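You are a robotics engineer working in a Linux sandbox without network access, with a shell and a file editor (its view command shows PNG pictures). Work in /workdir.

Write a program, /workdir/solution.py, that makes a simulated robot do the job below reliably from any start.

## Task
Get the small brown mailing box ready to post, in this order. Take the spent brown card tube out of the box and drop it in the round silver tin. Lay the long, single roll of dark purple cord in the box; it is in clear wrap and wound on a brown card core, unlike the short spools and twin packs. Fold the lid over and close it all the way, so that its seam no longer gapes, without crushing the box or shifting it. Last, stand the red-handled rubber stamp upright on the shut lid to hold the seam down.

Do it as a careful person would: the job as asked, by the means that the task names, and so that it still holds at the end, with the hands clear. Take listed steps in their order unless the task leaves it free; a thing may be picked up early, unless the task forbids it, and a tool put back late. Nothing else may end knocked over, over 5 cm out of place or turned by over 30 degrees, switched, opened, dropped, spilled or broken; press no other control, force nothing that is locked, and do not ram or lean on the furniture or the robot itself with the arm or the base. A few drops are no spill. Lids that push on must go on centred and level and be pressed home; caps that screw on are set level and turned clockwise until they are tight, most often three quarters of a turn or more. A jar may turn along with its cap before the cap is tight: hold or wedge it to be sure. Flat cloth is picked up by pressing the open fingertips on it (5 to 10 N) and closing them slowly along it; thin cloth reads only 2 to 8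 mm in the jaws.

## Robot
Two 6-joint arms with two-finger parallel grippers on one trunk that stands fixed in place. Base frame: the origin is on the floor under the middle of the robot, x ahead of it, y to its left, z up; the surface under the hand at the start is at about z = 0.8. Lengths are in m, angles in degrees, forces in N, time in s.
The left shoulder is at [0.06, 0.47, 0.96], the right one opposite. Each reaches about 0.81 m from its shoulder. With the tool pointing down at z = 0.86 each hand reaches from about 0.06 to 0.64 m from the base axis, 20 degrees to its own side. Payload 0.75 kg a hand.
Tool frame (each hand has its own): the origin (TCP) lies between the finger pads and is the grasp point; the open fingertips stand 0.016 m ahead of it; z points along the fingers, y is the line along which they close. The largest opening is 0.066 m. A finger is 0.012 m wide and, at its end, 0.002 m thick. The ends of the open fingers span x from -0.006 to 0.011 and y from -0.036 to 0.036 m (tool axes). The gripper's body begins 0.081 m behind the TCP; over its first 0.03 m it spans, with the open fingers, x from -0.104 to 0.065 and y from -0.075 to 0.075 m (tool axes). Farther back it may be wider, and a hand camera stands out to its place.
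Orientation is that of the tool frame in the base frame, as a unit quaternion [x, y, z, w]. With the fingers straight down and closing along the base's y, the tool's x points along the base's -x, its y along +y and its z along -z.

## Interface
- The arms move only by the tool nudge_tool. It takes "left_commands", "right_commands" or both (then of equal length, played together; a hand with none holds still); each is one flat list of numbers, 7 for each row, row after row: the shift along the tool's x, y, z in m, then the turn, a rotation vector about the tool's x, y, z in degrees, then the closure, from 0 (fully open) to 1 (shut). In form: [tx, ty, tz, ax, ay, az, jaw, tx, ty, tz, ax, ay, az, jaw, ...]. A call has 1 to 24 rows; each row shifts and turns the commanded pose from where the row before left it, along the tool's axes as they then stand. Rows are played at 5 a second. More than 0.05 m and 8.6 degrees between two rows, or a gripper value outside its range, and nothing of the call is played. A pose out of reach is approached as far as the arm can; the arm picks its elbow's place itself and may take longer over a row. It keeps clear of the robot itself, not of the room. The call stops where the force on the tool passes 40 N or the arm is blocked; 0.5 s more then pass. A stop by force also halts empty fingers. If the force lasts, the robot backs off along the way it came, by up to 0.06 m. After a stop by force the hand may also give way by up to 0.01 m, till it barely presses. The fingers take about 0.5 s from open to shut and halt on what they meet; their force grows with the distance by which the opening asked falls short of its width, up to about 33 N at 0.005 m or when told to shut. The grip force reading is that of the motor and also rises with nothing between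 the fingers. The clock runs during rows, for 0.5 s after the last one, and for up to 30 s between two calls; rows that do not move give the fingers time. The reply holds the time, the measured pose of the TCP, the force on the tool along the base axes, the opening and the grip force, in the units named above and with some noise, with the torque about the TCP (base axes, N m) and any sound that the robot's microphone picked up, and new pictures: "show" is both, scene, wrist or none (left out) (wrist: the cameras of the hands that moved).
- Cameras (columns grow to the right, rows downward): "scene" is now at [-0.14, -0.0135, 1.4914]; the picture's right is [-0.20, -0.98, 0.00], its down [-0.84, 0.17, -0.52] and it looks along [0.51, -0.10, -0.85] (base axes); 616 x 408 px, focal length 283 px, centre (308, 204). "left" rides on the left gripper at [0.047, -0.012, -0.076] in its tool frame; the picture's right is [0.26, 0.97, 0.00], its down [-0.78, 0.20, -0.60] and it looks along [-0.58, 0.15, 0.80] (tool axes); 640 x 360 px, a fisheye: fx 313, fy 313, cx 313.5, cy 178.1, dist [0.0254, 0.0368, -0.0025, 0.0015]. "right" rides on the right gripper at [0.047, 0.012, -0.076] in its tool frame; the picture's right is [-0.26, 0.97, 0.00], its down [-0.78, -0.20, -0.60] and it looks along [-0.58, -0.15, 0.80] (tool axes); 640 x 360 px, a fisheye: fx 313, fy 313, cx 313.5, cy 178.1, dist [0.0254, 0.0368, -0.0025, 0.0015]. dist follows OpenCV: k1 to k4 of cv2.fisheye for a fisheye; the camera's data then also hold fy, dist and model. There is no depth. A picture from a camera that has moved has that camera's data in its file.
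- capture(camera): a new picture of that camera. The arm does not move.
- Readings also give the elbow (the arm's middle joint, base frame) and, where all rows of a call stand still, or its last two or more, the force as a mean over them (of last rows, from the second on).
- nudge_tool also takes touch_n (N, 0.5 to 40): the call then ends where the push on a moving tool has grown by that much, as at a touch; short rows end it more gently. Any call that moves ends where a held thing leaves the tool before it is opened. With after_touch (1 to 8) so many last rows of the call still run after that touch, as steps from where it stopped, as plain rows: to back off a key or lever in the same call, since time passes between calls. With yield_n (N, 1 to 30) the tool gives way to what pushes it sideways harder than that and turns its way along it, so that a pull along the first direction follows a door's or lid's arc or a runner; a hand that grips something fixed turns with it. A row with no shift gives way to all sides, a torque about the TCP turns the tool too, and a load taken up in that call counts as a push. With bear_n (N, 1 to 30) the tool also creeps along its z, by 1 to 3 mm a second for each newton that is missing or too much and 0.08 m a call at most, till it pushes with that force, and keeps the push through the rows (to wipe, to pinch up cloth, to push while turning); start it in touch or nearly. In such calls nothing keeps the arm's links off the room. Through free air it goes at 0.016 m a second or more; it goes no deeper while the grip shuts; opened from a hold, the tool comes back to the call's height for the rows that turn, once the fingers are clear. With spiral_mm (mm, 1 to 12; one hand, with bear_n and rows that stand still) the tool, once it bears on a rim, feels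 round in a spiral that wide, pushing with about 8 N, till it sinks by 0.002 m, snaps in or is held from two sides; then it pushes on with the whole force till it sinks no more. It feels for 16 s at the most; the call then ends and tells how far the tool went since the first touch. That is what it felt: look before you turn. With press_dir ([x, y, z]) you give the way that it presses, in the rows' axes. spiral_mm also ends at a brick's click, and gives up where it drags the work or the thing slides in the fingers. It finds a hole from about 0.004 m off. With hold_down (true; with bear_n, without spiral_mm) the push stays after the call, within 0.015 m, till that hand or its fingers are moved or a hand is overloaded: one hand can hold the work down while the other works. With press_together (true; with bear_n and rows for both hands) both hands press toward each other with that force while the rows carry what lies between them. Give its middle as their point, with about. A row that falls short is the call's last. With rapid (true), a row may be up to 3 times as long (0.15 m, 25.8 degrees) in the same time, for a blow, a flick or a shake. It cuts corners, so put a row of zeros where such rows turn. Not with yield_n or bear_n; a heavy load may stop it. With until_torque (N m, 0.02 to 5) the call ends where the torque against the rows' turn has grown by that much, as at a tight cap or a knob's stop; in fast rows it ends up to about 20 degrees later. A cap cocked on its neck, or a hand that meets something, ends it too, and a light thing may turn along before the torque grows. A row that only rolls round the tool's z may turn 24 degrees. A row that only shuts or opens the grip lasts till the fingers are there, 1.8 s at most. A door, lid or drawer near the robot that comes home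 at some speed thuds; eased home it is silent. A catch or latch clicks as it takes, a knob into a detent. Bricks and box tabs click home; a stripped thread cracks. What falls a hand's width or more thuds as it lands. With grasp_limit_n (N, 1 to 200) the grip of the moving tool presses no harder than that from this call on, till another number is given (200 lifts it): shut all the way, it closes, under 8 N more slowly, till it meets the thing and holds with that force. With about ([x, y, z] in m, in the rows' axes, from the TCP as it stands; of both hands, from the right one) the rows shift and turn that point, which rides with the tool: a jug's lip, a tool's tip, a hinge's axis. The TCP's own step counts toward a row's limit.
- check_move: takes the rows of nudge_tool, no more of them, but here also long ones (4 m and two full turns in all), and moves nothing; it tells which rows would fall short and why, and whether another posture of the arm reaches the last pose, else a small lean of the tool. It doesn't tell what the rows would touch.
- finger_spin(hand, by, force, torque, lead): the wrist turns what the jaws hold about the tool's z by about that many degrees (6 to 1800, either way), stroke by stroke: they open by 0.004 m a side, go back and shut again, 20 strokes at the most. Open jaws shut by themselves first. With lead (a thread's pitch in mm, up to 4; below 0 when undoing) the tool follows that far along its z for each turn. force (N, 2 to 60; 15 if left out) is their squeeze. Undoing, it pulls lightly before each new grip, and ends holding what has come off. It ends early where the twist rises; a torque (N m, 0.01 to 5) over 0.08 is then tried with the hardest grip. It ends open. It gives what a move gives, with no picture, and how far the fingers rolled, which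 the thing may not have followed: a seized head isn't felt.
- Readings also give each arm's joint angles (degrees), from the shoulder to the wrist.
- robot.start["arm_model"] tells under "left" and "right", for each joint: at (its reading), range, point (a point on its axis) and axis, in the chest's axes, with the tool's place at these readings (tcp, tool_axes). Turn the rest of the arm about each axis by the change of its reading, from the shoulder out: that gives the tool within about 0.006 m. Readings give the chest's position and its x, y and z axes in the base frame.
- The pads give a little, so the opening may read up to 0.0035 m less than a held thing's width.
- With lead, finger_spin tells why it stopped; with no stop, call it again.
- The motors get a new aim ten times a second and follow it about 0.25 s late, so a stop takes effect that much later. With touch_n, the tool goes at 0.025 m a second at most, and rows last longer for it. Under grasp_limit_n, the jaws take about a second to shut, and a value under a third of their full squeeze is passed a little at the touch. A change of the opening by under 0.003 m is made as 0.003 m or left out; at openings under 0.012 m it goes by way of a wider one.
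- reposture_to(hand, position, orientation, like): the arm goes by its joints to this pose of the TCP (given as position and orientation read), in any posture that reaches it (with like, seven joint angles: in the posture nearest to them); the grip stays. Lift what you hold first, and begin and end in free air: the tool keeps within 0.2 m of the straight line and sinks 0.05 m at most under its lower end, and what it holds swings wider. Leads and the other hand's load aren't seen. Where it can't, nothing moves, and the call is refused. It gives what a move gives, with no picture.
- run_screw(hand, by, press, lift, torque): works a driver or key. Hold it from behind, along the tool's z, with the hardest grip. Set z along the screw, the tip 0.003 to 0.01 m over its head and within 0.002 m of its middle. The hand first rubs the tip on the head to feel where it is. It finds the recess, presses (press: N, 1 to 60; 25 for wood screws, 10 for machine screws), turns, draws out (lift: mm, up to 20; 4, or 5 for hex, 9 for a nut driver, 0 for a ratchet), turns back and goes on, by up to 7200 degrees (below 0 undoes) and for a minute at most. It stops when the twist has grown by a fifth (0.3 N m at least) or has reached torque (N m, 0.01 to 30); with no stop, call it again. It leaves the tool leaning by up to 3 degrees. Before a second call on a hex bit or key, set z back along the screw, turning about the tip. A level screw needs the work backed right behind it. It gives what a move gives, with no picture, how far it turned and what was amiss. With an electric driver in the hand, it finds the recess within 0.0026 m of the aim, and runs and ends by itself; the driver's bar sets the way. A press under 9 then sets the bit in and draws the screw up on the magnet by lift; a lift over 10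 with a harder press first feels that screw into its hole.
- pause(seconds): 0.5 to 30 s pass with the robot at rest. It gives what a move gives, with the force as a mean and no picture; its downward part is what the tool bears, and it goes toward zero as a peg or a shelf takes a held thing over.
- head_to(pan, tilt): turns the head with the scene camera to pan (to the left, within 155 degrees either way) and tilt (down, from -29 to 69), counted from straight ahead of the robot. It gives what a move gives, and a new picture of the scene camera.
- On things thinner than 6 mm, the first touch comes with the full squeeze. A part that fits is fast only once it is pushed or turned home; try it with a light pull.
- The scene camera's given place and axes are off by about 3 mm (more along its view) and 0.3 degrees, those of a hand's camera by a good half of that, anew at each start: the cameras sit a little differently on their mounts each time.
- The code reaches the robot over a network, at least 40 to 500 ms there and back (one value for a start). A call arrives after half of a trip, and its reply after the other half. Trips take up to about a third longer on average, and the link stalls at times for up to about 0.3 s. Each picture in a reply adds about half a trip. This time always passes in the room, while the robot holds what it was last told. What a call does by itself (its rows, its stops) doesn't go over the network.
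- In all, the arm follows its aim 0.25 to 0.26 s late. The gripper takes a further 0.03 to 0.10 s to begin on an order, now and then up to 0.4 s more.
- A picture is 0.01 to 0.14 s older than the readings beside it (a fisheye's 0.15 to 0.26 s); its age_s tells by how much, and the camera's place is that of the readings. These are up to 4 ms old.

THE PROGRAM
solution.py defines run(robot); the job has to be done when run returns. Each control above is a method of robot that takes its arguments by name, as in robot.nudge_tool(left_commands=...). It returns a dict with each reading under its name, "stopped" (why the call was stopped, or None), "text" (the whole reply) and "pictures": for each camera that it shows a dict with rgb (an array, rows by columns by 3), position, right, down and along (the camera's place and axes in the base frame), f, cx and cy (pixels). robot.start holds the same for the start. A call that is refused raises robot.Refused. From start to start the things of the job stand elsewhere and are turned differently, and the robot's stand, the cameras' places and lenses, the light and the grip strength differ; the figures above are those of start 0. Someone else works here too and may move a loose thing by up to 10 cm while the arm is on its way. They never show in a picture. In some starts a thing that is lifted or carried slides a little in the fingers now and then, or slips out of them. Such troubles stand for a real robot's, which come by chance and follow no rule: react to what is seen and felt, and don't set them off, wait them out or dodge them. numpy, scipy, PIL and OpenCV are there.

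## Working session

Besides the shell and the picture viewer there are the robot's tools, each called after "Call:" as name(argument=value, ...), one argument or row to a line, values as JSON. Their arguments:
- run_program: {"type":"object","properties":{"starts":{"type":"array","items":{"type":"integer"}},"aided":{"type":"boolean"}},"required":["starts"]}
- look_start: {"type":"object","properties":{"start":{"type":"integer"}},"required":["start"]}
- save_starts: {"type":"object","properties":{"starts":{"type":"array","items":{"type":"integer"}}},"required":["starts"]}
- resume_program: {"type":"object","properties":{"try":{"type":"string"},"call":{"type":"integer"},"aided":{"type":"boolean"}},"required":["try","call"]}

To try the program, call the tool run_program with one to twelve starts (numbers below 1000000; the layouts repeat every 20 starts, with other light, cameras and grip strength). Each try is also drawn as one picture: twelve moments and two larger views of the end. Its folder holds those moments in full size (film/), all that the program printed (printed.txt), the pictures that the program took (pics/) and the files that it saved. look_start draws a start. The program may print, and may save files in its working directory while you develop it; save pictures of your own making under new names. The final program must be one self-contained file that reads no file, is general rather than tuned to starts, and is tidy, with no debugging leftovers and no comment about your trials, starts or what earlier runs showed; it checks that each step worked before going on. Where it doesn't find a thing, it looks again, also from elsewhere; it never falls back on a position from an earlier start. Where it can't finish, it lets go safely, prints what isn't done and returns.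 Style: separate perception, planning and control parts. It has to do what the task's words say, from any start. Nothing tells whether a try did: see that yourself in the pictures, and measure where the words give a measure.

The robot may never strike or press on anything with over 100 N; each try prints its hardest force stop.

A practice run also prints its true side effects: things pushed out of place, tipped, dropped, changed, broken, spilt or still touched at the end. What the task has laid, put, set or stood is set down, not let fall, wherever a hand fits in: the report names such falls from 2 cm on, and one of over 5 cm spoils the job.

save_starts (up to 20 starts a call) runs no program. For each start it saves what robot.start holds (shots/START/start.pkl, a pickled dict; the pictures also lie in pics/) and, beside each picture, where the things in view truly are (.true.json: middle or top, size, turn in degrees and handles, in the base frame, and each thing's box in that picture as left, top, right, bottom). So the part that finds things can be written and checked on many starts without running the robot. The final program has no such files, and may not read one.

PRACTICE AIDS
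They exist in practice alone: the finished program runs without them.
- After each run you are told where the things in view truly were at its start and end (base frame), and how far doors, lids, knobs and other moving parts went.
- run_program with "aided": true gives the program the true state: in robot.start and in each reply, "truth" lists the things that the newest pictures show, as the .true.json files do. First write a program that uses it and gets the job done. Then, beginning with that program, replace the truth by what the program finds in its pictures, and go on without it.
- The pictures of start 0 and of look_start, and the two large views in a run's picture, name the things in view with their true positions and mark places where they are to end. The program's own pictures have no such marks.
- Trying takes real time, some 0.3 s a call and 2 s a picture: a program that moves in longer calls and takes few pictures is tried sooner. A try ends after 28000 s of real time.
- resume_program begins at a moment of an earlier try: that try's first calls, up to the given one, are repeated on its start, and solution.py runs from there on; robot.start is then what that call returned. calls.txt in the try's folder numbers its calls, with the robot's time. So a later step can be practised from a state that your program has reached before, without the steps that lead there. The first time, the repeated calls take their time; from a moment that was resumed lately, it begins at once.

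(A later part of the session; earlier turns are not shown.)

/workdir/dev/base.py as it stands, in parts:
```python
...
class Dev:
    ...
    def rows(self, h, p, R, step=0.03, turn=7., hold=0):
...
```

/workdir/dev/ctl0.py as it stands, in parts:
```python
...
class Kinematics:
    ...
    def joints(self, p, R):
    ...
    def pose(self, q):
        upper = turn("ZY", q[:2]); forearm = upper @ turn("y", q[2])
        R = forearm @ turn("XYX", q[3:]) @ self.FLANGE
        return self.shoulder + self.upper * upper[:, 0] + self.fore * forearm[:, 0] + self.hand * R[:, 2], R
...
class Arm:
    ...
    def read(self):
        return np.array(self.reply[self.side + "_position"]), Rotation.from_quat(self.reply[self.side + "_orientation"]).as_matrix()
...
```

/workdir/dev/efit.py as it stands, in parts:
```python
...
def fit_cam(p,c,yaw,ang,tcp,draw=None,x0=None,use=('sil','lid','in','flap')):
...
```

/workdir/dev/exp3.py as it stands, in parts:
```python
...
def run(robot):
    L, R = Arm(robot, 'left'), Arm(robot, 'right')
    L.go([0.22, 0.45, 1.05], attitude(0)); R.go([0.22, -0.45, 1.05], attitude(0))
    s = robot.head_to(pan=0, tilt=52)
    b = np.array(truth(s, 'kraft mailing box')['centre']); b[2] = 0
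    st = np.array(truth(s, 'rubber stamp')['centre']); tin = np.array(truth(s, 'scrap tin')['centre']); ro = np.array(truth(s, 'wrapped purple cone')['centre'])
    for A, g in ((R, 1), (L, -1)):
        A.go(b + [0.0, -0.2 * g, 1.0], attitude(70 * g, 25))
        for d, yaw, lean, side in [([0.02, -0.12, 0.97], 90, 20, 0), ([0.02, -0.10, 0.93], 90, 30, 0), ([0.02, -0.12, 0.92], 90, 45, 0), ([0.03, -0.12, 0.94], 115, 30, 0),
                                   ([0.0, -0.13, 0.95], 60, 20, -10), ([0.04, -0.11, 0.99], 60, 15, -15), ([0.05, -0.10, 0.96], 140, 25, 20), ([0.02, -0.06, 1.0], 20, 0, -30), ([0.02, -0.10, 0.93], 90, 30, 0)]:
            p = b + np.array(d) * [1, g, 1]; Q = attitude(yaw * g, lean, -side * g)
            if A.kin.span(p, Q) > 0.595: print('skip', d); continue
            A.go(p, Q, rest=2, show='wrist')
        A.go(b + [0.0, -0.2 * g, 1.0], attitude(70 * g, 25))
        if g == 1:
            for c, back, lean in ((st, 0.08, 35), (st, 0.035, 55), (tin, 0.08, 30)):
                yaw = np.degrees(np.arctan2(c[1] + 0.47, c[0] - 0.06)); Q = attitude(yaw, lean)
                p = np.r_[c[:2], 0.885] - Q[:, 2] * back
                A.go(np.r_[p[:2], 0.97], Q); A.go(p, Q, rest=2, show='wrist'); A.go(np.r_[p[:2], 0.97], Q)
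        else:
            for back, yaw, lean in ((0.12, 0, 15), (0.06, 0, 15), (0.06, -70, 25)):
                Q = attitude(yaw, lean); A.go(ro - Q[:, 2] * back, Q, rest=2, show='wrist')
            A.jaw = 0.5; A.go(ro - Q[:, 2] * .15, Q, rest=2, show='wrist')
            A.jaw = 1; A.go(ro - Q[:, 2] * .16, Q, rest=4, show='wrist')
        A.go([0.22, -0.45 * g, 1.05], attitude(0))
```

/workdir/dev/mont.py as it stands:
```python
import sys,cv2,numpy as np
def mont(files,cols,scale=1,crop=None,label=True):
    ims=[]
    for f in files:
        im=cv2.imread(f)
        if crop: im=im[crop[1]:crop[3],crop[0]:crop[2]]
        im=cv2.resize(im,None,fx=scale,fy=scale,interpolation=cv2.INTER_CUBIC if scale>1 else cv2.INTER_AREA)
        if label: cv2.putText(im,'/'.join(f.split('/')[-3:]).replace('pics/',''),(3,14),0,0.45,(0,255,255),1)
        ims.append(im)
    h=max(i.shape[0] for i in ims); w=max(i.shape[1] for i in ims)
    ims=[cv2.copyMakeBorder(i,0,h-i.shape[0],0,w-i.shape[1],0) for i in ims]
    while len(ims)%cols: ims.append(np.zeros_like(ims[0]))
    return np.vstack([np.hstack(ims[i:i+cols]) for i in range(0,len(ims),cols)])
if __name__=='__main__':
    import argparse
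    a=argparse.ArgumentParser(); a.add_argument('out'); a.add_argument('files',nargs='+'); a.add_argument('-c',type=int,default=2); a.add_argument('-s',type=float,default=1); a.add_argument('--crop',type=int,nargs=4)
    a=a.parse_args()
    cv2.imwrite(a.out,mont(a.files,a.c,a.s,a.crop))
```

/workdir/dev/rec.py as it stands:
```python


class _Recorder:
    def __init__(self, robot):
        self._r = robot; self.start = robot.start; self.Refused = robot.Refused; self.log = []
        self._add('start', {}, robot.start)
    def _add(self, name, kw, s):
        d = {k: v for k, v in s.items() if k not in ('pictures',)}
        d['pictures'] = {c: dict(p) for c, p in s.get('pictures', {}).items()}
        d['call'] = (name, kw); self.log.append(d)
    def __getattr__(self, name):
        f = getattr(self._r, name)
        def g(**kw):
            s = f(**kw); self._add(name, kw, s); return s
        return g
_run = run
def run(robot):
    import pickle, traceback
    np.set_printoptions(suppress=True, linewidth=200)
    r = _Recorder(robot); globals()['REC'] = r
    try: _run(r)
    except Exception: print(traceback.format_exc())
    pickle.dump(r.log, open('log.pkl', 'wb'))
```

Call:
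run_program(
  starts=[0,1,2,5,15],
  aided=true,
)

```text
start 0: the program ran to its end; ended at 7 s after 3 calls; force stops 0; side effects: none; picture: runs/005_start0/film.png
truly, at the start (base frame, m): spent card core middle [0.39, 0.0, 0.825], turned -90.0 degrees; scrap tin top [0.449, -0.274, 0.804], turned -103.0 degrees; wrapped purple cone middle [0.444, 0.176, 0.815], turned -90.0 degrees; mailing box top [0.39, 0.0, 0.804], turned 90.0 degrees; mailing box lid middle [0.318, 0.0, 0.901], turned to 110.0 degrees (shut 0.0, open 115.0); rubber stamp middle [0.276, -0.201, 0.839], turned -111.0 degrees; mailing box top top [0.314, 0.0, 0.905], turned 90.0 degrees; kraft mailing box middle [0.39, 0.0, 0.821], turned 90.0 degrees; scrap tin middle [0.449, -0.274, 0.825], turned -103.0 degrees; bench scale tare button middle [0.544, -0.255, 0.819], slid to -0.0 (shut 0.0, open 0.002); whale-fall blue cord spool middle [0.603, 0.089, 0.922], turned -90.0 degrees; prussian blue cord spool middle [0.603, 0.118, 0.922], turned -90.0 degrees; jade blue cord spool middle [0.603, 0.059, 0.922], turned -90.0 degrees; iceland blue cord spool middle [0.603, 0.148, 0.922], turned -90.0 degrees; navy twin pack middle [0.562, -0.06, 0.814], turned -93.0 degrees; kraft sample tray middle [0.62, 0.08, 0.944], turned -90.0 degrees
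truly, at the end (base frame, m): spent card core middle [0.39, 0.0, 0.825], turned -90.0 degrees; scrap tin top [0.449, -0.274, 0.804], turned -103.0 degrees; wrapped purple cone middle [0.444, 0.176, 0.815], turned -90.0 degrees; mailing box top [0.39, 0.0, 0.804], turned 90.0 degrees; mailing box lid middle [0.318, 0.0, 0.901], turned to 110.0 degrees (shut 0.0, open 115.0); rubber stamp middle [0.276, -0.201, 0.839], turned -111.0 degrees; mailing box top top [0.314, 0.0, 0.905], turned 90.0 degrees; sponge middle [0.32, -0.6, 0.816]; scrap tin middle [0.449, -0.274, 0.825], turned -103.0 degrees; wrapped ivory spool middle [0.554, 0.444, 0.814], turned 46.0 degrees; wrapped coral spool middle [0.538, 0.336, 0.814], turned 72.0 degrees; wrapped lilac spool middle [0.527, 0.292, 0.814], turned 174.0 degrees; red cord sample sachet middle [0.55, -0.565, 0.801], turned -86.0 degrees; blue cord cone middle [0.605, 0.5, 0.862], turned -90.0 degrees; blossom twin pack middle [0.585, 0.389, 0.814], turned -52.0 degrees; green cord sample sachet middle [0.54, -0.645, 0.801], turned -96.0 degrees
truly, parts that move: mailing box lid turns from 0 (shut) to 115 (open) degrees: 110 at the start, 110 to 110 on the way, 110 at the end; bench scale tare button slides from 0 (shut) to 2 (open) mm: -0 at the start, -0 to -0 on the way, -0 at the end; spray bottle trigger turns from 0 (shut) to 20 (open) degrees: -0 at the start, -0 to -0 on the way, -0 at the end
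left [0.22 0.45 1.05] span 0.332 err [-1.5 -0.2 -1.3] [-0.7  0.  -0.3] bias [-0.5  0.3 -0.3  0.5  0.1 -0.7] F [9.1, -1.8, 5.4] 
right [ 0.22 -0.45  1.05] span 0.332 err [-1.3 -0.8 -0.7] [ 0.2 -0.1  0.2] bias [ 0.3  0.3 -0.2 -0.2  0.1  0.5] F [10.0, 3.0, 5.9] 
Traceback (most recent call last):
  File "solution.py", line 129, in run
    try: _run(r)
         ~~~~^^^
  File "solution.py", line 88, in run
    b = np.array(truth(s, 'kraft mailing box')['centre']); b[2] = 0
                 ~~~~~^^^^^^^^^^^^^^^^^^^^^^^^
  File "solution.py", line 83, in truth
    return [t for t in s['truth'] if t['name'] == name and 'centre' in t][0]
           ~~~~~~~~~~~~~~~~~~~~~~~~~~~~~~~~~~~~~~~~~~~~~~~~~~~~~~~~~~~~~~^^^
IndexError: list index out of range

start 1: the program ran to its end; ended at 7 s after 3 calls; force stops 0; side effects: none; picture: runs/005_start1/film.png
truly, at the start (base frame, m): spent card core middle [0.39, 0.0, 0.825], turned -90.0 degrees; scrap tin top [0.327, -0.153, 0.804], turned 58.0 degrees; wrapped purple cone middle [0.444, 0.176, 0.815], turned -90.0 degrees; mailing box top [0.39, 0.0, 0.804], turned 90.0 degrees; mailing box lid middle [0.318, 0.0, 0.901], turned to 110.0 degrees (shut 0.0, open 115.0); rubber stamp middle [0.267, -0.297, 0.839], turned 113.0 degrees; mailing box top top [0.314, 0.0, 0.905], turned 90.0 degrees; scrap tin middle [0.327, -0.153, 0.825], turned 58.0 degrees; kraft mailing box middle [0.39, 0.0, 0.821], turned 90.0 degrees; bench scale tare button middle [0.544, -0.255, 0.819], slid to -0.0 (shut 0.0, open 0.002); whale-fall blue cord spool middle [0.603, 0.089, 0.922], turned -90.0 degrees; prussian blue cord spool middle [0.603, 0.118, 0.922], turned -90.0 degrees; jade blue cord spool middle [0.603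, 0.059, 0.922], turned -90.0 degrees; iceland blue cord spool middle [0.603, 0.148, 0.922], turned -90.0 degrees; navy twin pack middle [0.562, -0.06, 0.814], turned -93.0 degrees; kraft sample tray middle [0.62, 0.08, 0.944], turned -90.0 degrees
truly, at the end (base frame, m): scrap tin top [0.327, -0.153, 0.804], turned 58.0 degrees; wrapped purple cone middle [0.444, 0.176, 0.815], turned -90.0 degrees; mailing box lid middle [0.318, 0.0, 0.901], turned to 110.0 degrees (shut 0.0, open 115.0); rubber stamp middle [0.267, -0.297, 0.839], turned 113.0 degrees; mailing box top top [0.314, 0.0, 0.905], turned 90.0 degrees; sponge middle [0.32, -0.6, 0.816]; scrap tin middle [0.327, -0.153, 0.825], turned 58.0 degrees; wrapped ivory spool middle [0.554, 0.443, 0.814], turned 46.0 degrees; wrapped coral spool middle [0.538, 0.336, 0.814], turned 72.0 degrees; wrapped lilac spool middle [0.527, 0.291, 0.814], turned 174.0 degrees; red cord sample sachet middle [0.55, -0.565, 0.801], turned -86.0 degrees; blue cord cone middle [0.605, 0.5, 0.862], turned -90.0 degrees; blossom twin pack middle [0.585, 0.389, 0.814], turned -52.0 degrees; green cord sample sachet middle [0.54, -0.645, 0.801], turned -96.0 degrees
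truly, parts that move: mailing box lid turns from 0 (shut) to 115 (open) degrees: 110 at the start, 110 to 110 on the way, 110 at the end; bench scale tare button slides from 0 (shut) to 2 (open) mm: -0 at the start, -0 to -0 on the way, -0 at the end; spray bottle trigger turns from 0 (shut) to 20 (open) degrees: -0 at the start, -0 to -0 on the way, -0 at the end
left [0.22 0.45 1.05] span 0.331 err [-3.2  2.  -3.4] [-0.6 -0.1 -0.2] bias [-0.9  0.6 -0.8  0.4  0.3 -1. ] F [9.7, -1.8, 3.2] 
right [ 0.22 -0.45  1.05] span 0.331 err [ 0.5  0.  -0.8] [0.2 0.  0.2] bias [ 0.2 -0.1 -0.1 -0.2  0.1  0.4] F [9.2, 1.8, 5.5] 
Traceback (most recent call last):
  File "solution.py", line 129, in run
    try: _run(r)
         ~~~~^^^
  File "solution.py", line 88, in run
    b = np.array(truth(s, 'kraft mailing box')['centre']); b[2] = 0
                 ~~~~~^^^^^^^^^^^^^^^^^^^^^^^^
  File "solution.py", line 83, in truth
    return [t for t in s['truth'] if t['name'] == name and 'centre' in t][0]
           ~~~~~~~~~~~~~~~~~~~~~~~~~~~~~~~~~~~~~~~~~~~~~~~~~~~~~~~~~~~~~~^^^
IndexError: list index out of range

start 2: the program ran to its end; ended at 8 s after 3 calls; force stops 0; side effects: none; picture: runs/005_start2/film.png
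truly, at the start (base frame, m): spent card core middle [0.39, 0.0, 0.825], turned -90.0 degrees; scrap tin top [0.303, -0.207, 0.804], turned -32.0 degrees; wrapped purple cone middle [0.444, 0.176, 0.815], turned -90.0 degrees; mailing box top [0.39, 0.0, 0.804], turned 90.0 degrees; mailing box lid middle [0.318, 0.0, 0.901], turned to 110.0 degrees (shut 0.0, open 115.0); rubber stamp middle [0.41, -0.277, 0.839], turned -136.0 degrees; mailing box top top [0.314, 0.0, 0.905], turned 90.0 degrees; kraft mailing box middle [0.39, 0.0, 0.821], turned 90.0 degrees; scrap tin middle [0.303, -0.207, 0.825], turned -32.0 degrees; whale-fall blue cord spool middle [0.603, 0.089, 0.922], turned -90.0 degrees; jade blue cord spool middle [0.603, 0.059, 0.922], turned -90.0 degrees; prussian blue cord spool middle [0.603, 0.118, 0.922], turned -90.0 degrees; iceland blue cord spool middle [0.603, 0.148, 0.922], turned -90.0 degrees; kraft sample tray middle [0.62, 0.08, 0.944], turned -90.0 degrees; moonlight blue cord spool middle [0.632, 0.088, 0.956], turned -90.0 degrees; wave blue cord spool middle [0.632, 0.118, 0.956], turned -90.0 degrees
truly, at the end (base frame, m): spent card core middle [0.39, 0.0, 0.825], turned -90.0 degrees; scrap tin top [0.303, -0.207, 0.804], turned -32.0 degrees; wrapped purple cone middle [0.444, 0.176, 0.815], turned -90.0 degrees; mailing box top [0.39, 0.0, 0.804], turned 90.0 degrees; mailing box lid middle [0.318, 0.0, 0.901], turned to 110.0 degrees (shut 0.0, open 115.0); rubber stamp middle [0.41, -0.277, 0.839], turned -136.0 degrees; mailing box top top [0.314, 0.0, 0.905], turned 90.0 degrees; sponge middle [0.32, -0.6, 0.816]; scrap tin middle [0.303, -0.207, 0.825], turned -32.0 degrees; empty bobbin middle [0.535, 0.545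, 0.822], turned 110.0 degrees; wrapped ivory spool middle [0.554, 0.444, 0.814], turned 46.0 degrees; wrapped coral spool middle [0.538, 0.336, 0.814], turned 72.0 degrees; wrapped lilac spool middle [0.527, 0.292, 0.814], turned 174.0 degrees; red cord sample sachet middle [0.55, -0.565, 0.801], turned -86.0 degrees; blue cord cone middle [0.605, 0.5, 0.862], turned -90.0 degrees; blossom twin pack middle [0.585, 0.389, 0.814], turned -52.0 degrees
truly, parts that move: mailing box lid turns from 0 (shut) to 115 (open) degrees: 110 at the start, 110 to 110 on the way, 110 at the end; bench scale tare button slides from 0 (shut) to 2 (open) mm: -0 at the start, -0 to -0 on the way, -0 at the end; spray bottle trigger turns from 0 (shut) to 20 (open) degrees: -0 at the start, -0 to -0 on the way, -0 at the end
left [0.22 0.45 1.05] span 0.332 err [-1.   0.6 -0.5] [-0.6 -0.2 -0.2] bias [-0.6  0.3 -0.2  0.4  0.1 -0.7] F [9.8, -1.7, 5.2] 
right [ 0.22 -0.45  1.05] span 0.332 err [-1.4 -0.2 -0.3] [0.5 0.  0.2] bias [ 0.4  0.2 -0.2 -0.3 -0.   0.5] F [9.0, 1.8, 4.1] 
Traceback (most recent call last):
  File "solution.py", line 129, in run
    try: _run(r)
         ~~~~^^^
  File "solution.py", line 88, in run
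    b = np.array(truth(s, 'kraft mailing box')['centre']); b[2] = 0
                 ~~~~~^^^^^^^^^^^^^^^^^^^^^^^^
  File "solution.py", line 83, in truth
    return [t for t in s['truth'] if t['name'] == name and 'centre' in t][0]
           ~~~~~~~~~~~~~~~~~~~~~~~~~~~~~~~~~~~~~~~~~~~~~~~~~~~~~~~~~~~~~~^^^
IndexError: list index out of range

start 5: the program ran to its end; ended at 7 s after 3 calls; force stops 0; side effects: none; picture: runs/005_start5/film.png
truly, at the start (base frame, m): spent card core middle [0.39, 0.1, 0.825], turned -90.0 degrees; scrap tin top [0.412, -0.088, 0.804], turned -139.0 degrees; wrapped purple cone middle [0.444, 0.276, 0.815], turned -90.0 degrees; mailing box top [0.39, 0.1, 0.804], turned 90.0 degrees; mailing box lid middle [0.318, 0.1, 0.901], turned to 110.0 degrees (shut 0.0, open 115.0); rubber stamp middle [0.3, -0.183, 0.839], turned 72.0 degrees; mailing box top top [0.314, 0.1, 0.905], turned 90.0 degrees; scrap tin middle [0.412, -0.088, 0.825], turned -139.0 degrees; kraft mailing box middle [0.39, 0.1, 0.821], turned 90.0 degrees; whale-fall blue cord spool middle [0.603, 0.189, 0.922], turned -90.0 degrees; prussian blue cord spool middle [0.603, 0.218, 0.922], turned -90.0 degrees; jade blue cord spool middle [0.603, 0.159, 0.922], turned -90.0 degrees; bench scale tare button middle [0.544, -0.155, 0.819], slid to -0.0 (shut 0.0, open 0.002); iceland blue cord spool middle [0.603, 0.248, 0.922], turned -90.0 degrees; moonlight blue cord spool middle [0.632, 0.188, 0.956], turned -90.0 degrees; wave blue cord spool middle [0.632, 0.218, 0.956], turned -90.0 degrees
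truly, at the end (base frame, m): spent card core middle [0.39, 0.1, 0.825], turned -90.0 degrees; scrap tin top [0.412, -0.088, 0.804], turned -139.0 degrees; wrapped purple cone middle [0.444, 0.276, 0.815], turned -90.0 degrees; mailing box top [0.39, 0.1, 0.804], turned 90.0 degrees; mailing box lid middle [0.318, 0.1, 0.901], turned to 110.0 degrees (shut 0.0, open 115.0); rubber stamp middle [0.3, -0.183, 0.839], turned 72.0 degrees; mailing box top top [0.314, 0.1, 0.905], turned 90.0 degrees; sponge middle [0.32, -0.5, 0.816]; spray bottle trigger middle [0.388, -0.707, 1.025], turned to -0.0 degrees (shut 0.0, open 20.0); spray bottle middle [0.42, -0.725, 0.935], turned -30.0 degrees; wrapped lilac spool middle [0.527, 0.391, 0.814], turned 174.0 degrees; wrapped coral spool middle [0.538, 0.436, 0.814], turned 72.0 degrees; red cord sample sachet middle [0.55, -0.465, 0.801], turned -86.0 degrees; green cord sample sachet middle [0.54, -0.545, 0.801], turned -96.0 degrees; wrapped ivory spool middle [0.554, 0.543, 0.814], turned 46.0 degrees; blossom twin pack middle [0.585, 0.489, 0.814], turned -52.0 degrees
truly, parts that move: mailing box lid turns from 0 (shut) to 115 (open) degrees: 110 at the start, 110 to 110 on the way, 110 at the end; bench scale tare button slides from 0 (shut) to 2 (open) mm: -0 at the start, -0 to -0 on the way, -0 at the end; spray bottle trigger turns from 0 (shut) to 20 (open) degrees: -0 at the start, -0 to -0 on the way, -0 at the end
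left [0.22 0.45 1.05] span 0.332 err [-2.7 -0.7 -0.6] [-0.6 -0.3  0. ] bias [-0.2  0.6 -0.4  0.4  0.1 -0.2] F [8.2, -2.1, 6.6] 
right [ 0.22 -0.45  1.05] span 0.332 err [-2.6  0.6  2.4] [0.9 0.  0.2] bias [ 0.6  0.4  0.1 -0.6 -0.4  0.7] F [11.3, 2.9, 6.5] 
Traceback (most recent call last):
  File "solution.py", line 129, in run
    try: _run(r)
         ~~~~^^^
  File "solution.py", line 88, in run
    b = np.array(truth(s, 'kraft mailing box')['centre']); b[2] = 0
                 ~~~~~^^^^^^^^^^^^^^^^^^^^^^^^
  File "solution.py", line 83, in truth
    return [t for t in s['truth'] if t['name'] == name and 'centre' in t][0]
           ~~~~~~~~~~~~~~~~~~~~~~~~~~~~~~~~~~~~~~~~~~~~~~~~~~~~~~~~~~~~~~^^^
IndexError: list index out of range

start 15: the program ran to its end; ended at 8 s after 3 calls; force stops 0; side effects: none; picture: runs/005_start15/film.png
truly, at the start (base frame, m): spent card core middle [0.39, 0.05, 0.825], turned -90.0 degrees; scrap tin top [0.296, -0.128, 0.804], turned -77.0 degrees; wrapped purple cone middle [0.444, 0.226, 0.815], turned -90.0 degrees; mailing box top [0.39, 0.05, 0.804], turned 90.0 degrees; mailing box lid middle [0.318, 0.05, 0.901], turned to 110.0 degrees (shut 0.0, open 115.0); rubber stamp middle [0.394, -0.27, 0.839], turned 16.0 degrees; mailing box top top [0.314, 0.05, 0.905], turned 90.0 degrees; scrap tin middle [0.296, -0.128, 0.825], turned -77.0 degrees; kraft mailing box middle [0.39, 0.05, 0.821], turned 90.0 degrees; prussian blue cord spool middle [0.603, 0.168, 0.922], turned -90.0 degrees; whale-fall blue cord spool middle [0.603, 0.139, 0.922], turned -90.0 degrees; iceland blue cord spool middle [0.603, 0.198, 0.922], turned -90.0 degrees; jade blue cord spool middle [0.603, 0.109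, 0.922], turned -90.0 degrees; wave blue cord spool middle [0.632, 0.168, 0.956], turned -90.0 degrees; moonlight blue cord spool middle [0.632, 0.138, 0.956], turned -90.0 degrees; sea blue cord spool middle [0.632, 0.197, 0.956], turned -90.0 degrees
truly, at the end (base frame, m): spent card core middle [0.39, 0.05, 0.825], turned -90.0 degrees; scrap tin top [0.296, -0.128, 0.804], turned -77.0 degrees; wrapped purple cone middle [0.444, 0.226, 0.815], turned -90.0 degrees; mailing box top [0.39, 0.05, 0.804], turned 90.0 degrees; mailing box lid middle [0.318, 0.05, 0.901], turned to 110.0 degrees (shut 0.0, open 115.0); rubber stamp middle [0.394, -0.27, 0.839], turned 16.0 degrees; mailing box top top [0.314, 0.05, 0.905], turned 90.0 degrees; sponge middle [0.32, -0.55, 0.816]; spray bottle trigger middle [0.388, -0.757, 1.025], turned to -0.0 degrees (shut 0.0, open 20.0); wrapped coral spool middle [0.538, 0.386, 0.814], turned 72.0 degrees; wrapped lilac spool middle [0.527, 0.341, 0.814], turned 174.0 degrees; scrap tin middle [0.296, -0.128, 0.825], turned -77.0 degrees; spray bottle middle [0.42, -0.775, 0.935], turned -30.0 degrees; red cord sample sachet middle [0.55, -0.515, 0.801], turned -86.0 degrees; wrapped ivory spool middle [0.554, 0.493, 0.814], turned 46.0 degrees; empty bobbin middle [0.535, 0.595, 0.822], turned 110.0 degrees
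truly, parts that move: mailing box lid turns from 0 (shut) to 115 (open) degrees: 110 at the start, 110 to 110 on the way, 110 at the end; bench scale tare button slides from 0 (shut) to 2 (open) mm: -0 at the start, -0 to -0 on the way, -0 at the end; spray bottle trigger turns from 0 (shut) to 20 (open) degrees: -0 at the start, -0 to -0 on the way, -0 at the end
left [0.22 0.45 1.05] span 0.332 err [-0.7  0.   0.6] [-0.5 -0.3 -0.1] bias [-0.3  0.3 -0.1  0.3  0.1 -0.4] F [7.6, -3.0, 5.0] 
right [ 0.22 -0.45  1.05] span 0.332 err [-1.5  1.2  1.1] [0.6 0.  0. ] bias [ 0.2  0.2  0.  -0.4 -0.2  0.1] F [10.4, 2.9, 4.7] 
Traceback (most recent call last):
  File "solution.py", line 129, in run
    try: _run(r)
         ~~~~^^^
  File "solution.py", line 88, in run
    b = np.array(truth(s, 'kraft mailing box')['centre']); b[2] = 0
                 ~~~~~^^^^^^^^^^^^^^^^^^^^^^^^
  File "solution.py", line 83, in truth
    return [t for t in s['truth'] if t['name'] == name and 'centre' in t][0]
           ~~~~~~~~~~~~~~~~~~~~~~~~~~~~~~~~~~~~~~~~~~~~~~~~~~~~~~~~~~~~~~^^^
IndexError: list index out of range
```

```bash
cd /workdir; python3 - <<'E'
s=open('dev/exp3.py').read()
s=s.replace("s = robot.head_to(pan=0, tilt=52)","robot.head_to(pan=0, tilt=52); s = robot.start")
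open('dev/exp3.py','w').write(s)
s=open('dev/rec.py').read()
s=s.replace("""    try: _run(r)
    except Exception: print(traceback.format_exc())
""","""    import io, contextlib
    buf = io.StringIO(); tb = None
    with contextlib.redirect_stdout(buf):
        try: _run(r)
        except Exception: tb = traceback.format_exc()
    open('out.txt', 'w').write(buf.getvalue() + (tb or ''))
    print('\\n'.join(l[:200] for l in buf.getvalue().splitlines() if not l.startswith(('left', 'right', ' ', '#')))[-900:])
    if tb: print(tb[-500:])
""")
open('dev/rec.py','w').write(s)
E
cat dev/ctl0.py dev/exp3.py dev/rec.py > solution.py
```

```text
(no output)
```

Call:
run_program(
  starts=[0,1,2,5],
  aided=true,
)

```text
start 0: the program ran to its end; ended at 90 s after 41 calls; force stops 0; side effects: none; picture: runs/006_start0/film.png
truly, at the start (base frame, m): spent card core middle [0.39, 0.0, 0.825], turned -90.0 degrees; scrap tin top [0.449, -0.274, 0.804], turned -103.0 degrees; wrapped purple cone middle [0.444, 0.176, 0.815], turned -90.0 degrees; mailing box top [0.39, 0.0, 0.804], turned 90.0 degrees; mailing box lid middle [0.318, 0.0, 0.901], turned to 110.0 degrees (shut 0.0, open 115.0); rubber stamp middle [0.276, -0.201, 0.839], turned -111.0 degrees; mailing box top top [0.314, 0.0, 0.905], turned 90.0 degrees; kraft mailing box middle [0.39, 0.0, 0.821], turned 90.0 degrees; scrap tin middle [0.449, -0.274, 0.825], turned -103.0 degrees; bench scale tare button middle [0.544, -0.255, 0.819], slid to -0.0 (shut 0.0, open 0.002); whale-fall blue cord spool middle [0.603, 0.089, 0.922], turned -90.0 degrees; prussian blue cord spool middle [0.603, 0.118, 0.922], turned -90.0 degrees; jade blue cord spool middle [0.603, 0.059, 0.922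], turned -90.0 degrees; iceland blue cord spool middle [0.603, 0.148, 0.922], turned -90.0 degrees; navy twin pack middle [0.562, -0.06, 0.814], turned -93.0 degrees; kraft sample tray middle [0.62, 0.08, 0.944], turned -90.0 degrees
truly, at the end (base frame, m): spent card core middle [0.39, 0.0, 0.825], turned -90.0 degrees; wrapped purple cone middle [0.444, 0.176, 0.815], turned -90.0 degrees; mailing box top [0.39, 0.0, 0.804], turned 90.0 degrees; mailing box lid middle [0.318, 0.0, 0.901], turned to 110.0 degrees (shut 0.0, open 115.0); rubber stamp middle [0.276, -0.201, 0.839], turned -111.0 degrees; mailing box top top [0.314, 0.0, 0.905], turned 90.0 degrees; sponge middle [0.32, -0.6, 0.816]; scrap tin middle [0.449, -0.274, 0.825], turned -103.0 degrees; empty bobbin middle [0.525, 0.59, 0.822], turned 70.0 degrees; wrapped ivory spool middle [0.554, 0.444, 0.814], turned 46.0 degrees; wrapped coral spool middle [0.538, 0.336, 0.814], turned 72.0 degrees; wrapped lilac spool middle [0.527, 0.292, 0.814], turned 174.0 degrees; red cord sample sachet middle [0.55, -0.565, 0.801], turned -86.0 degrees; blue cord cone middle [0.605, 0.5, 0.862], turned -90.0 degrees; blossom twin pack middle [0.585, 0.389, 0.814], turned -52.0 degrees; green cord sample sachet middle [0.54, -0.645, 0.801], turned -96.0 degrees
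truly, parts that move: mailing box lid turns from 0 (shut) to 115 (open) degrees: 110 at the start, 110 to 110 on the way, 110 at the end; bench scale tare button slides from 0 (shut) to 2 (open) mm: -0 at the start, -0 to -0 on the way, -0 at the end; spray bottle trigger turns from 0 (shut) to 20 (open) degrees: -0 at the start, -0 to -0 on the way, -0 at the end; print button slides from 0 (shut) to 2 (open) mm: -0 at the start, -0 to -0 on the way, -0 at the end

start 1: the program ran to its end; ended at 98 s after 41 calls; force stops 0; side effects: none; picture: runs/006_start1/film.png
truly, at the start (base frame, m): spent card core middle [0.39, 0.0, 0.825], turned -90.0 degrees; scrap tin top [0.327, -0.153, 0.804], turned 58.0 degrees; wrapped purple cone middle [0.444, 0.176, 0.815], turned -90.0 degrees; mailing box top [0.39, 0.0, 0.804], turned 90.0 degrees; mailing box lid middle [0.318, 0.0, 0.901], turned to 110.0 degrees (shut 0.0, open 115.0); rubber stamp middle [0.267, -0.297, 0.839], turned 113.0 degrees; mailing box top top [0.314, 0.0, 0.905], turned 90.0 degrees; scrap tin middle [0.327, -0.153, 0.825], turned 58.0 degrees; kraft mailing box middle [0.39, 0.0, 0.821], turned 90.0 degrees; bench scale tare button middle [0.544, -0.255, 0.819], slid to -0.0 (shut 0.0, open 0.002); whale-fall blue cord spool middle [0.603, 0.089, 0.922], turned -90.0 degrees; prussian blue cord spool middle [0.603, 0.118, 0.922], turned -90.0 degrees; jade blue cord spool middle [0.603, 0.059, 0.922], turned -90.0 degrees; iceland blue cord spool middle [0.603, 0.148, 0.922], turned -90.0 degrees; navy twin pack middle [0.562, -0.06, 0.814], turned -93.0 degrees; kraft sample tray middle [0.62, 0.08, 0.944], turned -90.0 degrees
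truly, at the end (base frame, m): spent card core middle [0.39, 0.0, 0.825], turned -90.0 degrees; scrap tin top [0.327, -0.153, 0.804], turned 58.0 degrees; wrapped purple cone middle [0.444, 0.176, 0.815], turned -90.0 degrees; mailing box top [0.39, 0.0, 0.804], turned 90.0 degrees; mailing box lid middle [0.318, 0.0, 0.901], turned to 110.0 degrees (shut 0.0, open 115.0); rubber stamp middle [0.267, -0.297, 0.839], turned 113.0 degrees; mailing box top top [0.314, 0.0, 0.905], turned 90.0 degrees; sponge middle [0.32, -0.6, 0.816]; scrap tin middle [0.327, -0.153, 0.825], turned 58.0 degrees; wrapped ivory spool middle [0.554, 0.443, 0.814], turned 46.0 degrees; wrapped coral spool middle [0.538, 0.336, 0.814], turned 72.0 degrees; wrapped lilac spool middle [0.527, 0.291, 0.814], turned 174.0 degrees; red cord sample sachet middle [0.55, -0.565, 0.801], turned -86.0 degrees; blue cord cone middle [0.605, 0.5, 0.862], turned -90.0 degrees; blossom twin pack middle [0.585, 0.389, 0.814], turned -52.0 degrees; green cord sample sachet middle [0.54, -0.645, 0.801], turned -96.0 degrees
truly, parts that move: mailing box lid turns from 0 (shut) to 115 (open) degrees: 110 at the start, 110 to 110 on the way, 110 at the end; bench scale tare button slides from 0 (shut) to 2 (open) mm: -0 at the start, -0 to -0 on the way, -0 at the end; spray bottle trigger turns from 0 (shut) to 20 (open) degrees: -0 at the start, -0 to -0 on the way, -0 at the end

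start 2: the program ran to its end; ended at 94 s after 41 calls; force stops 0; side effects: none; picture: runs/006_start2/film.png
truly, at the start (base frame, m): spent card core middle [0.39, 0.0, 0.825], turned -90.0 degrees; scrap tin top [0.303, -0.207, 0.804], turned -32.0 degrees; wrapped purple cone middle [0.444, 0.176, 0.815], turned -90.0 degrees; mailing box top [0.39, 0.0, 0.804], turned 90.0 degrees; mailing box lid middle [0.318, 0.0, 0.901], turned to 110.0 degrees (shut 0.0, open 115.0); rubber stamp middle [0.41, -0.277, 0.839], turned -136.0 degrees; mailing box top top [0.314, 0.0, 0.905], turned 90.0 degrees; kraft mailing box middle [0.39, 0.0, 0.821], turned 90.0 degrees; scrap tin middle [0.303, -0.207, 0.825], turned -32.0 degrees; whale-fall blue cord spool middle [0.603, 0.089, 0.922], turned -90.0 degrees; jade blue cord spool middle [0.603, 0.059, 0.922], turned -90.0 degrees; prussian blue cord spool middle [0.603, 0.118, 0.922], turned -90.0 degrees; iceland blue cord spool middle [0.603, 0.148, 0.922], turned -90.0 degrees; kraft sample tray middle [0.62, 0.08, 0.944], turned -90.0 degrees; moonlight blue cord spool middle [0.632, 0.088, 0.956], turned -90.0 degrees; wave blue cord spool middle [0.632, 0.118, 0.956], turned -90.0 degrees
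truly, at the end (base frame, m): spent card core middle [0.39, 0.0, 0.825], turned -90.0 degrees; scrap tin top [0.303, -0.207, 0.804], turned -32.0 degrees; wrapped purple cone middle [0.444, 0.176, 0.815], turned -90.0 degrees; mailing box top [0.39, 0.0, 0.804], turned 90.0 degrees; mailing box lid middle [0.318, 0.0, 0.901], turned to 110.0 degrees (shut 0.0, open 115.0); rubber stamp middle [0.41, -0.277, 0.839], turned -136.0 degrees; mailing box top top [0.314, 0.0, 0.905], turned 90.0 degrees; sponge middle [0.32, -0.6, 0.816]; scrap tin middle [0.303, -0.207, 0.825], turned -32.0 degrees; wrapped ivory spool middle [0.554, 0.444, 0.814], turned 46.0 degrees; wrapped coral spool middle [0.538, 0.336, 0.814], turned 72.0 degrees; wrapped lilac spool middle [0.527, 0.292, 0.814], turned 174.0 degrees; red cord sample sachet middle [0.55, -0.565, 0.801], turned -86.0 degrees; blue cord cone middle [0.605, 0.5, 0.862], turned -90.0 degrees; blossom twin pack middle [0.585, 0.389, 0.814], turned -52.0 degrees; green cord sample sachet middle [0.54, -0.645, 0.801], turned -96.0 degrees
truly, parts that move: mailing box lid turns from 0 (shut) to 115 (open) degrees: 110 at the start, 110 to 110 on the way, 110 at the end; bench scale tare button slides from 0 (shut) to 2 (open) mm: -0 at the start, -0 to -0 on the way, -0 at the end; spray bottle trigger turns from 0 (shut) to 20 (open) degrees: -0 at the start, -0 to -0 on the way, -0 at the end

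start 5: the program ran to its end; ended at 83 s after 40 calls; force stops 0; side effects: none; picture: runs/006_start5/film.png
truly, at the start (base frame, m): spent card core middle [0.39, 0.1, 0.825], turned -90.0 degrees; scrap tin top [0.412, -0.088, 0.804], turned -139.0 degrees; wrapped purple cone middle [0.444, 0.276, 0.815], turned -90.0 degrees; mailing box top [0.39, 0.1, 0.804], turned 90.0 degrees; mailing box lid middle [0.318, 0.1, 0.901], turned to 110.0 degrees (shut 0.0, open 115.0); rubber stamp middle [0.3, -0.183, 0.839], turned 72.0 degrees; mailing box top top [0.314, 0.1, 0.905], turned 90.0 degrees; scrap tin middle [0.412, -0.088, 0.825], turned -139.0 degrees; kraft mailing box middle [0.39, 0.1, 0.821], turned 90.0 degrees; whale-fall blue cord spool middle [0.603, 0.189, 0.922], turned -90.0 degrees; prussian blue cord spool middle [0.603, 0.218, 0.922], turned -90.0 degrees; jade blue cord spool middle [0.603, 0.159, 0.922], turned -90.0 degrees; bench scale tare button middle [0.544, -0.155, 0.819], slid to -0.0 (shut 0.0, open 0.002); iceland blue cord spool middle [0.603, 0.248, 0.922], turned -90.0 degrees; moonlight blue cord spool middle [0.632, 0.188, 0.956], turned -90.0 degrees; wave blue cord spool middle [0.632, 0.218, 0.956], turned -90.0 degrees
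truly, at the end (base frame, m): spent card core middle [0.39, 0.1, 0.825], turned -90.0 degrees; wrapped purple cone middle [0.444, 0.276, 0.815], turned -90.0 degrees; mailing box top [0.39, 0.1, 0.804], turned 90.0 degrees; mailing box lid middle [0.318, 0.1, 0.901], turned to 110.0 degrees (shut 0.0, open 115.0); rubber stamp middle [0.3, -0.183, 0.839], turned 72.0 degrees; mailing box top top [0.314, 0.1, 0.905], turned 90.0 degrees; sponge middle [0.32, -0.5, 0.816]; spray bottle trigger middle [0.388, -0.707, 1.025], turned to -0.0 degrees (shut 0.0, open 20.0); spray bottle middle [0.42, -0.725, 0.935], turned -30.0 degrees; wrapped lilac spool middle [0.527, 0.391, 0.814], turned 174.0 degrees; wrapped coral spool middle [0.538, 0.436, 0.814], turned 72.0 degrees; red cord sample sachet middle [0.55, -0.465, 0.801], turned -86.0 degrees; green cord sample sachet middle [0.54, -0.545, 0.801], turned -96.0 degrees; wrapped ivory spool middle [0.554, 0.543, 0.814], turned 46.0 degrees; blossom twin pack middle [0.585, 0.489, 0.814], turned -52.0 degrees; yellow cord sample sachet middle [0.55, -0.625, 0.801], turned -81.0 degrees
truly, parts that move: mailing box lid turns from 0 (shut) to 115 (open) degrees: 110 at the start, 110 to 110 on the way, 110 at the end; bench scale tare button slides from 0 (shut) to 2 (open) mm: -0 at the start, -0 to -0 on the way, -0 at the end; spray bottle trigger turns from 0 (shut) to 20 (open) degrees: -0 at the start, -0 to -0 on the way, -0 at the end
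skip [0.02, -0.06, 1.0]
```

```bash
cd /workdir; sed -n 3,22p runs/006_start1/out.txt | cut -c1-150; cat > dev/an3.py <<'E'
import sys; sys.path.insert(0,'dev')
from efit import *
from ctl0 import Kinematics,Rotation
np.set_printoptions(suppress=True,linewidth=200)
out={}
for run in sys.argv[1:]:
    log=pickle.load(open(run+'/log.pkl','rb'))
    bx=[t for t in log[0]['truth'] if t['name']=='mailing box lid'][0]['pivot']; c=(bx[0]+.052,bx[1])
    for h in('right','left'):
        K=Kinematics(log[0],h); rows=[]; x0=None
        V=[s for s in log[1:] if h in s['pictures']]
        V=[s for s in V if abs(s[h+'_position'][1]-c[1])<.135 and s[h+'_position'][2]>.915 and s[h+'_position'][0]>.38][:9]
        for s in V[1:2]+V:
            p=s['pictures'][h]; tcp=np.array(s[h+'_position']); Rt=Rot.from_quat(s[h+'_orientation']).as_matrix()
            x,e,n,sd=fit_cam(p,c,0,110,tcp,x0=x0,use=('sil','in'))
            if x0 is None: x0=x; continue
            q=K.joints(tcp,Rt); rows.append((q,tcp,Rt,x,sd))
        # joint offset model
        A=[];b=[];w=[]
        for q,tcp,Rt,x,sd in rows:
            J=np.array([np.r_[Rotation.from_matrix(K.pose(q+e)[1]@Rt.T).as_rotvec(),K.pose(q+e)[0]-tcp] for e in np.eye(6)*.01]).T/.01
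            A.append(J);b.append(x);w.append(1/np.hypot(sd,[.004]*3+[.001]*3))
        A=np.vstack(A);b=np.concatenate(b);w=np.concatenate(w)
        o=np.linalg.lstsq(A*w[:,None],b*w,rcond=None)[0]; r=(b-A@o).reshape(-1,6)
        print(run,h,'offsets',o.round(1),'rms',np.degrees(r[:,:3].std(0)).round(2),(1e3*np.sqrt((r[:,3:]**2).mean(0))).round(1))
        if run==sys.argv[1] or h=='right' and run==sys.argv[2]:
          for (q,tcp,Rt,x,sd),rr in zip(rows,r): print('   ',q.round(0),'rot',np.degrees(x[:3]).round(1),'tcp',(x[3:]*1e3).round(1),'res',np.degrees(rr[:3]).round(1),(rr[3:]*1e3).round(1))
E
python3 dev/an3.py runs/006_start{0,1,2,5}
```

```text
right [ 0.39 -0.2   1.  ] span 0.419 err [-3.4  1.8  0. ] [-0.3  0.4  0.1] bias [ 0.   0.1 -0.  -0.1 -0.1  0.1] F [-10.4, -6.7, -1.9] 
right [ 0.41 -0.12  0.97] span 0.491 err [ 0.7  1.1 -0.3] [-0.4  0.   0.3] bias [-0.1 -0.3  0.5  0.2 -0.5  0.1] F [-8.6, -8.9, -1.3] 
right [ 0.41 -0.1   0.93] span 0.465 err [ 0.6 -1.5 -2.1] [-0.1  0.1 -0.2] bias [ 0.1 -0.3  0.3  0.1 -0.4  0.1] F [3.3, 2.4, 5.5] 
right [ 0.41 -0.12  0.92] span 0.420 err [-0.4 -1.7 -6.6] [-0.7  0.5 -0.1] bias [ 0.1 -0.7  0.2  0.4 -0.3 -0.1] F [16.1, 10.1, -4.5] 
right [ 0.42 -0.12  0.94] span 0.503 err [-0.3  1.9  5.1] [ 0.4 -0.6  0.3] bias [-0.1 -0.4  0.4  0.4 -0.3 -0.1] F [-16.4, -10.9, -2.8] 
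right [ 0.39 -0.13  0.95] span 0.455 err [-1.6 -1.9 -5.5] [-0.4  0.5 -0. ] bias [-0.  -0.6 -0.1  0.4 -0.2  0. ] F [15.5, 11.5, 0.2] 
right [ 0.43 -0.11  0.99] span 0.532 err [-0.1 -0.3  5.3] [ 0.6 -0.2 -0.5] bias [ 0.1 -0.2 -0.1  0.2 -0.1 -0.2] F [-17.5, -12.7, -6.3] 
right [ 0.44 -0.1   0.96] span 0.508 err [ 0.2 -0.4 -1.7] [-0.1  0.1 -0. ] bias [ 0.1 -0.3 -0.2  0.2 -0.1 -0.2] F [-7.5, -3.3, 0.4] 
right [ 0.41 -0.06  1.  ] span 0.541 err [0.1 1.2 2.3] [ 0.4 -0.4  0.3] bias [ 0.1 -0.2 -0.1  0.1  0.   0.1] F [-13.4, -11.6, -4.4] 
right [ 0.41 -0.1   0.93] span 0.465 err [-1.7 -0.8 -7.1] [-0.7  0.7  0. ] bias [ 0.  -0.6 -0.2  0.2  0.  -0. ] F [11.4, 9.4, -2.3] 
right [ 0.39 -0.2   1.  ] span 0.419 err [1.1 0.  0.8] [ 0.2 -0.   0.3] bias [ 0.2 -0.7 -0.  -0.1 -0.1  0.4] F [12.7, 8.6, 1.0] 
right [ 0.232 -0.326  0.97 ] span 0.205 err [ 0.7 -2.4  3.1] [ 0.8 -1.  -0.2] bias [ 0.9  0.2 -0.3 -0.7  0.1  1.4] F [9.9, 7.4, 3.2] 
right [ 0.232 -0.326  0.951] span 0.189 err [0.2 0.8 1.3] [ 0.4 -0.2 -0.1] bias [ 0.9  0.3 -0.3 -0.8  0.2  1.4] F [-2.4, -4.0, 8.4] 
right [ 0.232 -0.326  0.97 ] span 0.205 err [0.8 0.2 0.8] [ 0.  -0.2 -0. ] bias [ 0.9  0.3 -0.2 -0.7  0.3  1.3] F [2.2, 4.2, -9.8] 
right [ 0.245 -0.315  0.97 ] span 0.147 err [-2.2  2.1 -0.2] [-0.   0.3  0.8] bias [ 0.6  0.3 -0.1 -1.8  0.   2. ] F [7.7, 9.4, 3.5] 
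right [ 0.245 -0.315  0.905] span 0.098 err [-1.8  2.6  0.3] [0.  0.3 0.7] bias [ 0.2  0.4  0.  -2.   0.4  2. ] F [-3.4, -1.3, 12.6] 
right [ 0.245 -0.315  0.97 ] span 0.147 err [ 0.6 -2.1 -3.1] [-0.2  0.  -0.3] bias [ 0.7  0.3 -0.4 -2.   0.8  2. ] F [4.4, 3.8, -10.9] 
right [ 0.301 -0.184  0.97 ] span 0.330 err [-0.  -1.6 -2.7] [-1.1 -0.4 -0.3] bias [ 0.3  0.1 -0.4 -0.5  0.6  0.7] F [-7.9, -9.1, -2.8] 
right [ 0.301 -0.184  0.954] span 0.322 err [-0.6  1.  -1.1] [-0.4  0.2 -0.1] bias [ 0.1 -0.1 -0.2  0.   0.3 -0. ] F [0.2, 2.5, 7.6] 
right [ 0.301 -0.184  0.97 ] span 0.330 err [-0.4  1.1 -2.7] [-0.4  0.2 -0. ] bias [-0.1 -0.5 -0.2  0.3  0.3 -0.4] F [-0.6, 1.5, -10.1] 
runs/006_start0 right offsets [ 1.  -2.2  1.8 -1.4 -2.5  6.6] rms [3.15 0.7  0.4 ] [ 2.1 12.1  7.6]
    [ 39. -59.  71.  17.  66. -56.] rot [ 1.8 -0.1 -5.5] tcp [-3.  -0.3  2.3] res [1.2 0.8 0.1] [-0.2 -2.2 -6.5]
    [ 38. -57.  80.  30.  52. -68.] rot [-1.  -0.  -4.6] tcp [-1.8  3.3  8.7] res [-1.1 -0.2  0.7] [1.3 2.3 0.2]
    [ 31. -59.  92.  57.  47. -96.] rot [-0.6  0.8 -5.3] tcp [-1.4  2.4 -1. ] res [ 0.5 -1.1 -0.6] [ 3.3  3.5 -6. ]
    [ 33. -52.  68.  31.  72. -92.] rot [-9.1 -0.2 -6.1] tcp [-0.4 34.  16.9] res [-7.7 -0.1 -0.5] [ 2.4 32.   9.9]
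    [ 39. -63.  83.  20.  57. -31.] rot [ 2.2  0.  -5. ] tcp [-1.7  0.3  0.2] res [1.7 0.7 0.5] [ 1.1 -0.8 -7.8]
    [ 37. -53.  57.  20.  78. -28.] rot [ 0.3 -0.6 -5.9] tcp [-5.2  2.3  7.3] res [0.4 0.1 0. ] [-2.5 -0.3 -1.5]
    [  34.  -52.   66.   32.   66. -113.] rot [ 0.1  0.6 -5.5] tcp [-1.6 -1.6  3.9] res [0.7 0.2 0. ] [ 1.4 -3.5 -4.4]
    [ 39. -50.  53.  29.  77.  16.] rot [-6.   1.4 -5.8] tcp [ 0.  17.8 23.4] res [-5.4  1.2 -0. ] [ 3.2 15.2 14.6]
    [ 38. -57.  80.  30.  52. -68.] rot [ 1.6 -0.5 -5.2] tcp [-4.8 -3.6  2. ] res [ 1.6 -0.7  0.1] [-1.7 -4.5 -6.4]
runs/006_start0 left offsets [ 0.   0.3 -0.3  0.5  1.1 -3.3] rms [1.65 0.66 0.43] [2.4 3.8 5.1]
    [-39. -59.  71. -17.  66.  56.] rot [0.9 1.1 3.3] tcp [-3.2  3.9 -1.6] res [-0.2 -0.5  0.7] [-2.1  1.4  0.8]
    [-38. -57.  80. -30.  52.  68.] rot [0.1 2.1 1.7] tcp [-2.3  2.6 -4.1] res [-0.7 -0.1 -0.4] [-0.5  0.9 -1.5]
    [-33. -52.  68. -32.  72.  92.] rot [3.5 2.6 2.4] tcp [0.1 1.7 6.1] res [2.  0.5 0.2] [ 1.9 -0.7  8.3]
    [-39. -63.  83. -20.  57.  32.] rot [-0.2  1.4  2.4] tcp [-0.8  1.8 -6.7] res [-1.1 -0.4 -0.2] [ 0.5 -0.4 -4.4]
    [-37. -52.  57. -20.  78.  28.] rot [4.8 3.3 3. ] tcp [ 5.1 -7.3  7.7] res [3.5 1.6 0.3] [  6.2 -10.1  10.1]
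    [-34. -52.  67. -32.  65. 113.] rot [1.5 2.  1.8] tcp [-2.5  1.3 -0.8] res [ 0.4 -0.3 -0.3] [-0.8 -0.8  1.8]
    [-40. -50.  53. -29.  77. -15.] rot [-0.3  1.5  2.8] tcp [-1.2  6.2 -5.9] res [-1.8 -0.5  0.5] [-0.1  3.6 -3.1]
    [-37. -57.  80. -30.  53.  68.] rot [0.1 2.1 1.6] tcp [-2.5  2.1 -4.5] res [-0.7 -0.1 -0.6] [-0.7  0.3 -2. ]
runs/006_start1 right offsets [ 0.2 -0.  -0.6 -0.5  0.5  0.7] rms [1.28 0.83 0.51] [3.7 4.  3.9]
    [ 39. -59.  71.  17.  66. -57.] rot [ 0.4 -0.1 -0.3] tcp [-0.1 -0.2  1.8] res [0.7 0.  0. ] [-0.7 -0.6 -1.4]
    [ 38. -57.  80.  30.  52. -68.] rot [-2.4 -0.6  0.9] tcp [0.6 7.7 8.3] res [-2.2 -0.5  0.9] [0.3 6.6 5.3]
    [ 33. -52.  68.  31.  72. -92.] rot [-1.1  0.1 -0.6] tcp [ 0.8 -1.   7. ] res [-0.7  0.2 -0.5] [ 0.4 -1.4  4.2]
    [ 39. -63.  83.  20.  57. -32.] rot [ 0.7 -0.2 -0.2] tcp [ 0.9 -0.2 -0.2] res [ 0.9 -0.  -0. ] [ 0.2 -1.  -3.3]
    [ 37. -53.  57.  20.  78. -28.] rot [-2.4  0.6 -1.2] tcp [ 2.4  5.7 10. ] res [-2.   0.8 -0.9] [2.1 5.7 6.9]
    [  34.  -52.   66.   32.   65. -112.] rot [-0.4 -0.3 -0. ] tcp [-1.5  0.8  3.3] res [-0.1 -0.2  0.1] [-1.6  0.2  0.3]
    [ 40. -50.  53.  29.  77.  15.] rot [-1.9  2.   0. ] tcp [10.   6.7  4. ] res [-1.6  2.1  0.2] [10.1  6.6  1.1]
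    [ 38. -57.  80.  30.  52. -68.] rot [ 1.1 -0.7  0.3] tcp [-1.  -0.6 -0.5] res [ 1.2 -0.6  0.4] [-1.4 -1.7 -3.5]
runs/006_start1 left offsets [ 0.  0. -0.  0.  0. -0.] rms [0. 0. 0.] [0. 0. 0.]
runs/006_start2 right offsets [-0.1 -0.1  0.3  0.1  0.2 -0. ] rms [1.01 0.68 0.31] [3.  2.5 2.8]
runs/006_start2 left offsets [ 1.  -0.4  0.4 -2.1 -0.3 -1.3] rms [4.29 1.44 1.18] [ 7.4 11.7 11.4]
runs/006_start5 right offsets [ 1.7 -1.5  2.1 -3.1 -3.2 -1.9] rms [1.37 0.52 0.31] [1.6 3.2 3.5]
runs/006_start5 left offsets [ 0.3 -0.1 -0.7  0.6  0.9 -1.3] rms [1.69 1.16 0.55] [4.1 3.7 5.9]
```

```bash
cd /workdir; ls runs/006_start1/pics/*.png | xargs -n1 basename | tr '\n' ' '; python3 - <<'E'
import glob,sys; sys.path.insert(0,'dev')
from mont import *
F=[]
for s in (0,1,2):
    r=sorted(glob.glob(f'runs/006_start{s}/pics/*_right.png')); l=sorted(glob.glob(f'runs/006_start{s}/pics/*_left.png'))
    F+=[r[2],r[-3],r[-2],r[-1],l[-4],l[-1] if s else l[-3]]
cv2.imwrite('dev/m.png',mont(F,6,0.85,(130,0,500,300)))
E
```

```text
000_left.png 000_right.png 000_scene.png 004_scene.png 006_right.png 008_right.png 009_right.png 010_right.png 012_right.png 013_right.png 014_right.png 016_right.png 017_right.png 021_right.png 025_right.png 029_right.png 034_left.png 035_left.png 037_left.png 038_left.png 039_left.png 041_left.png 042_left.png 044_left.png 045_left.png 048_left.png 050_left.png 051_left.png 053_left.png 054_left.png 
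```

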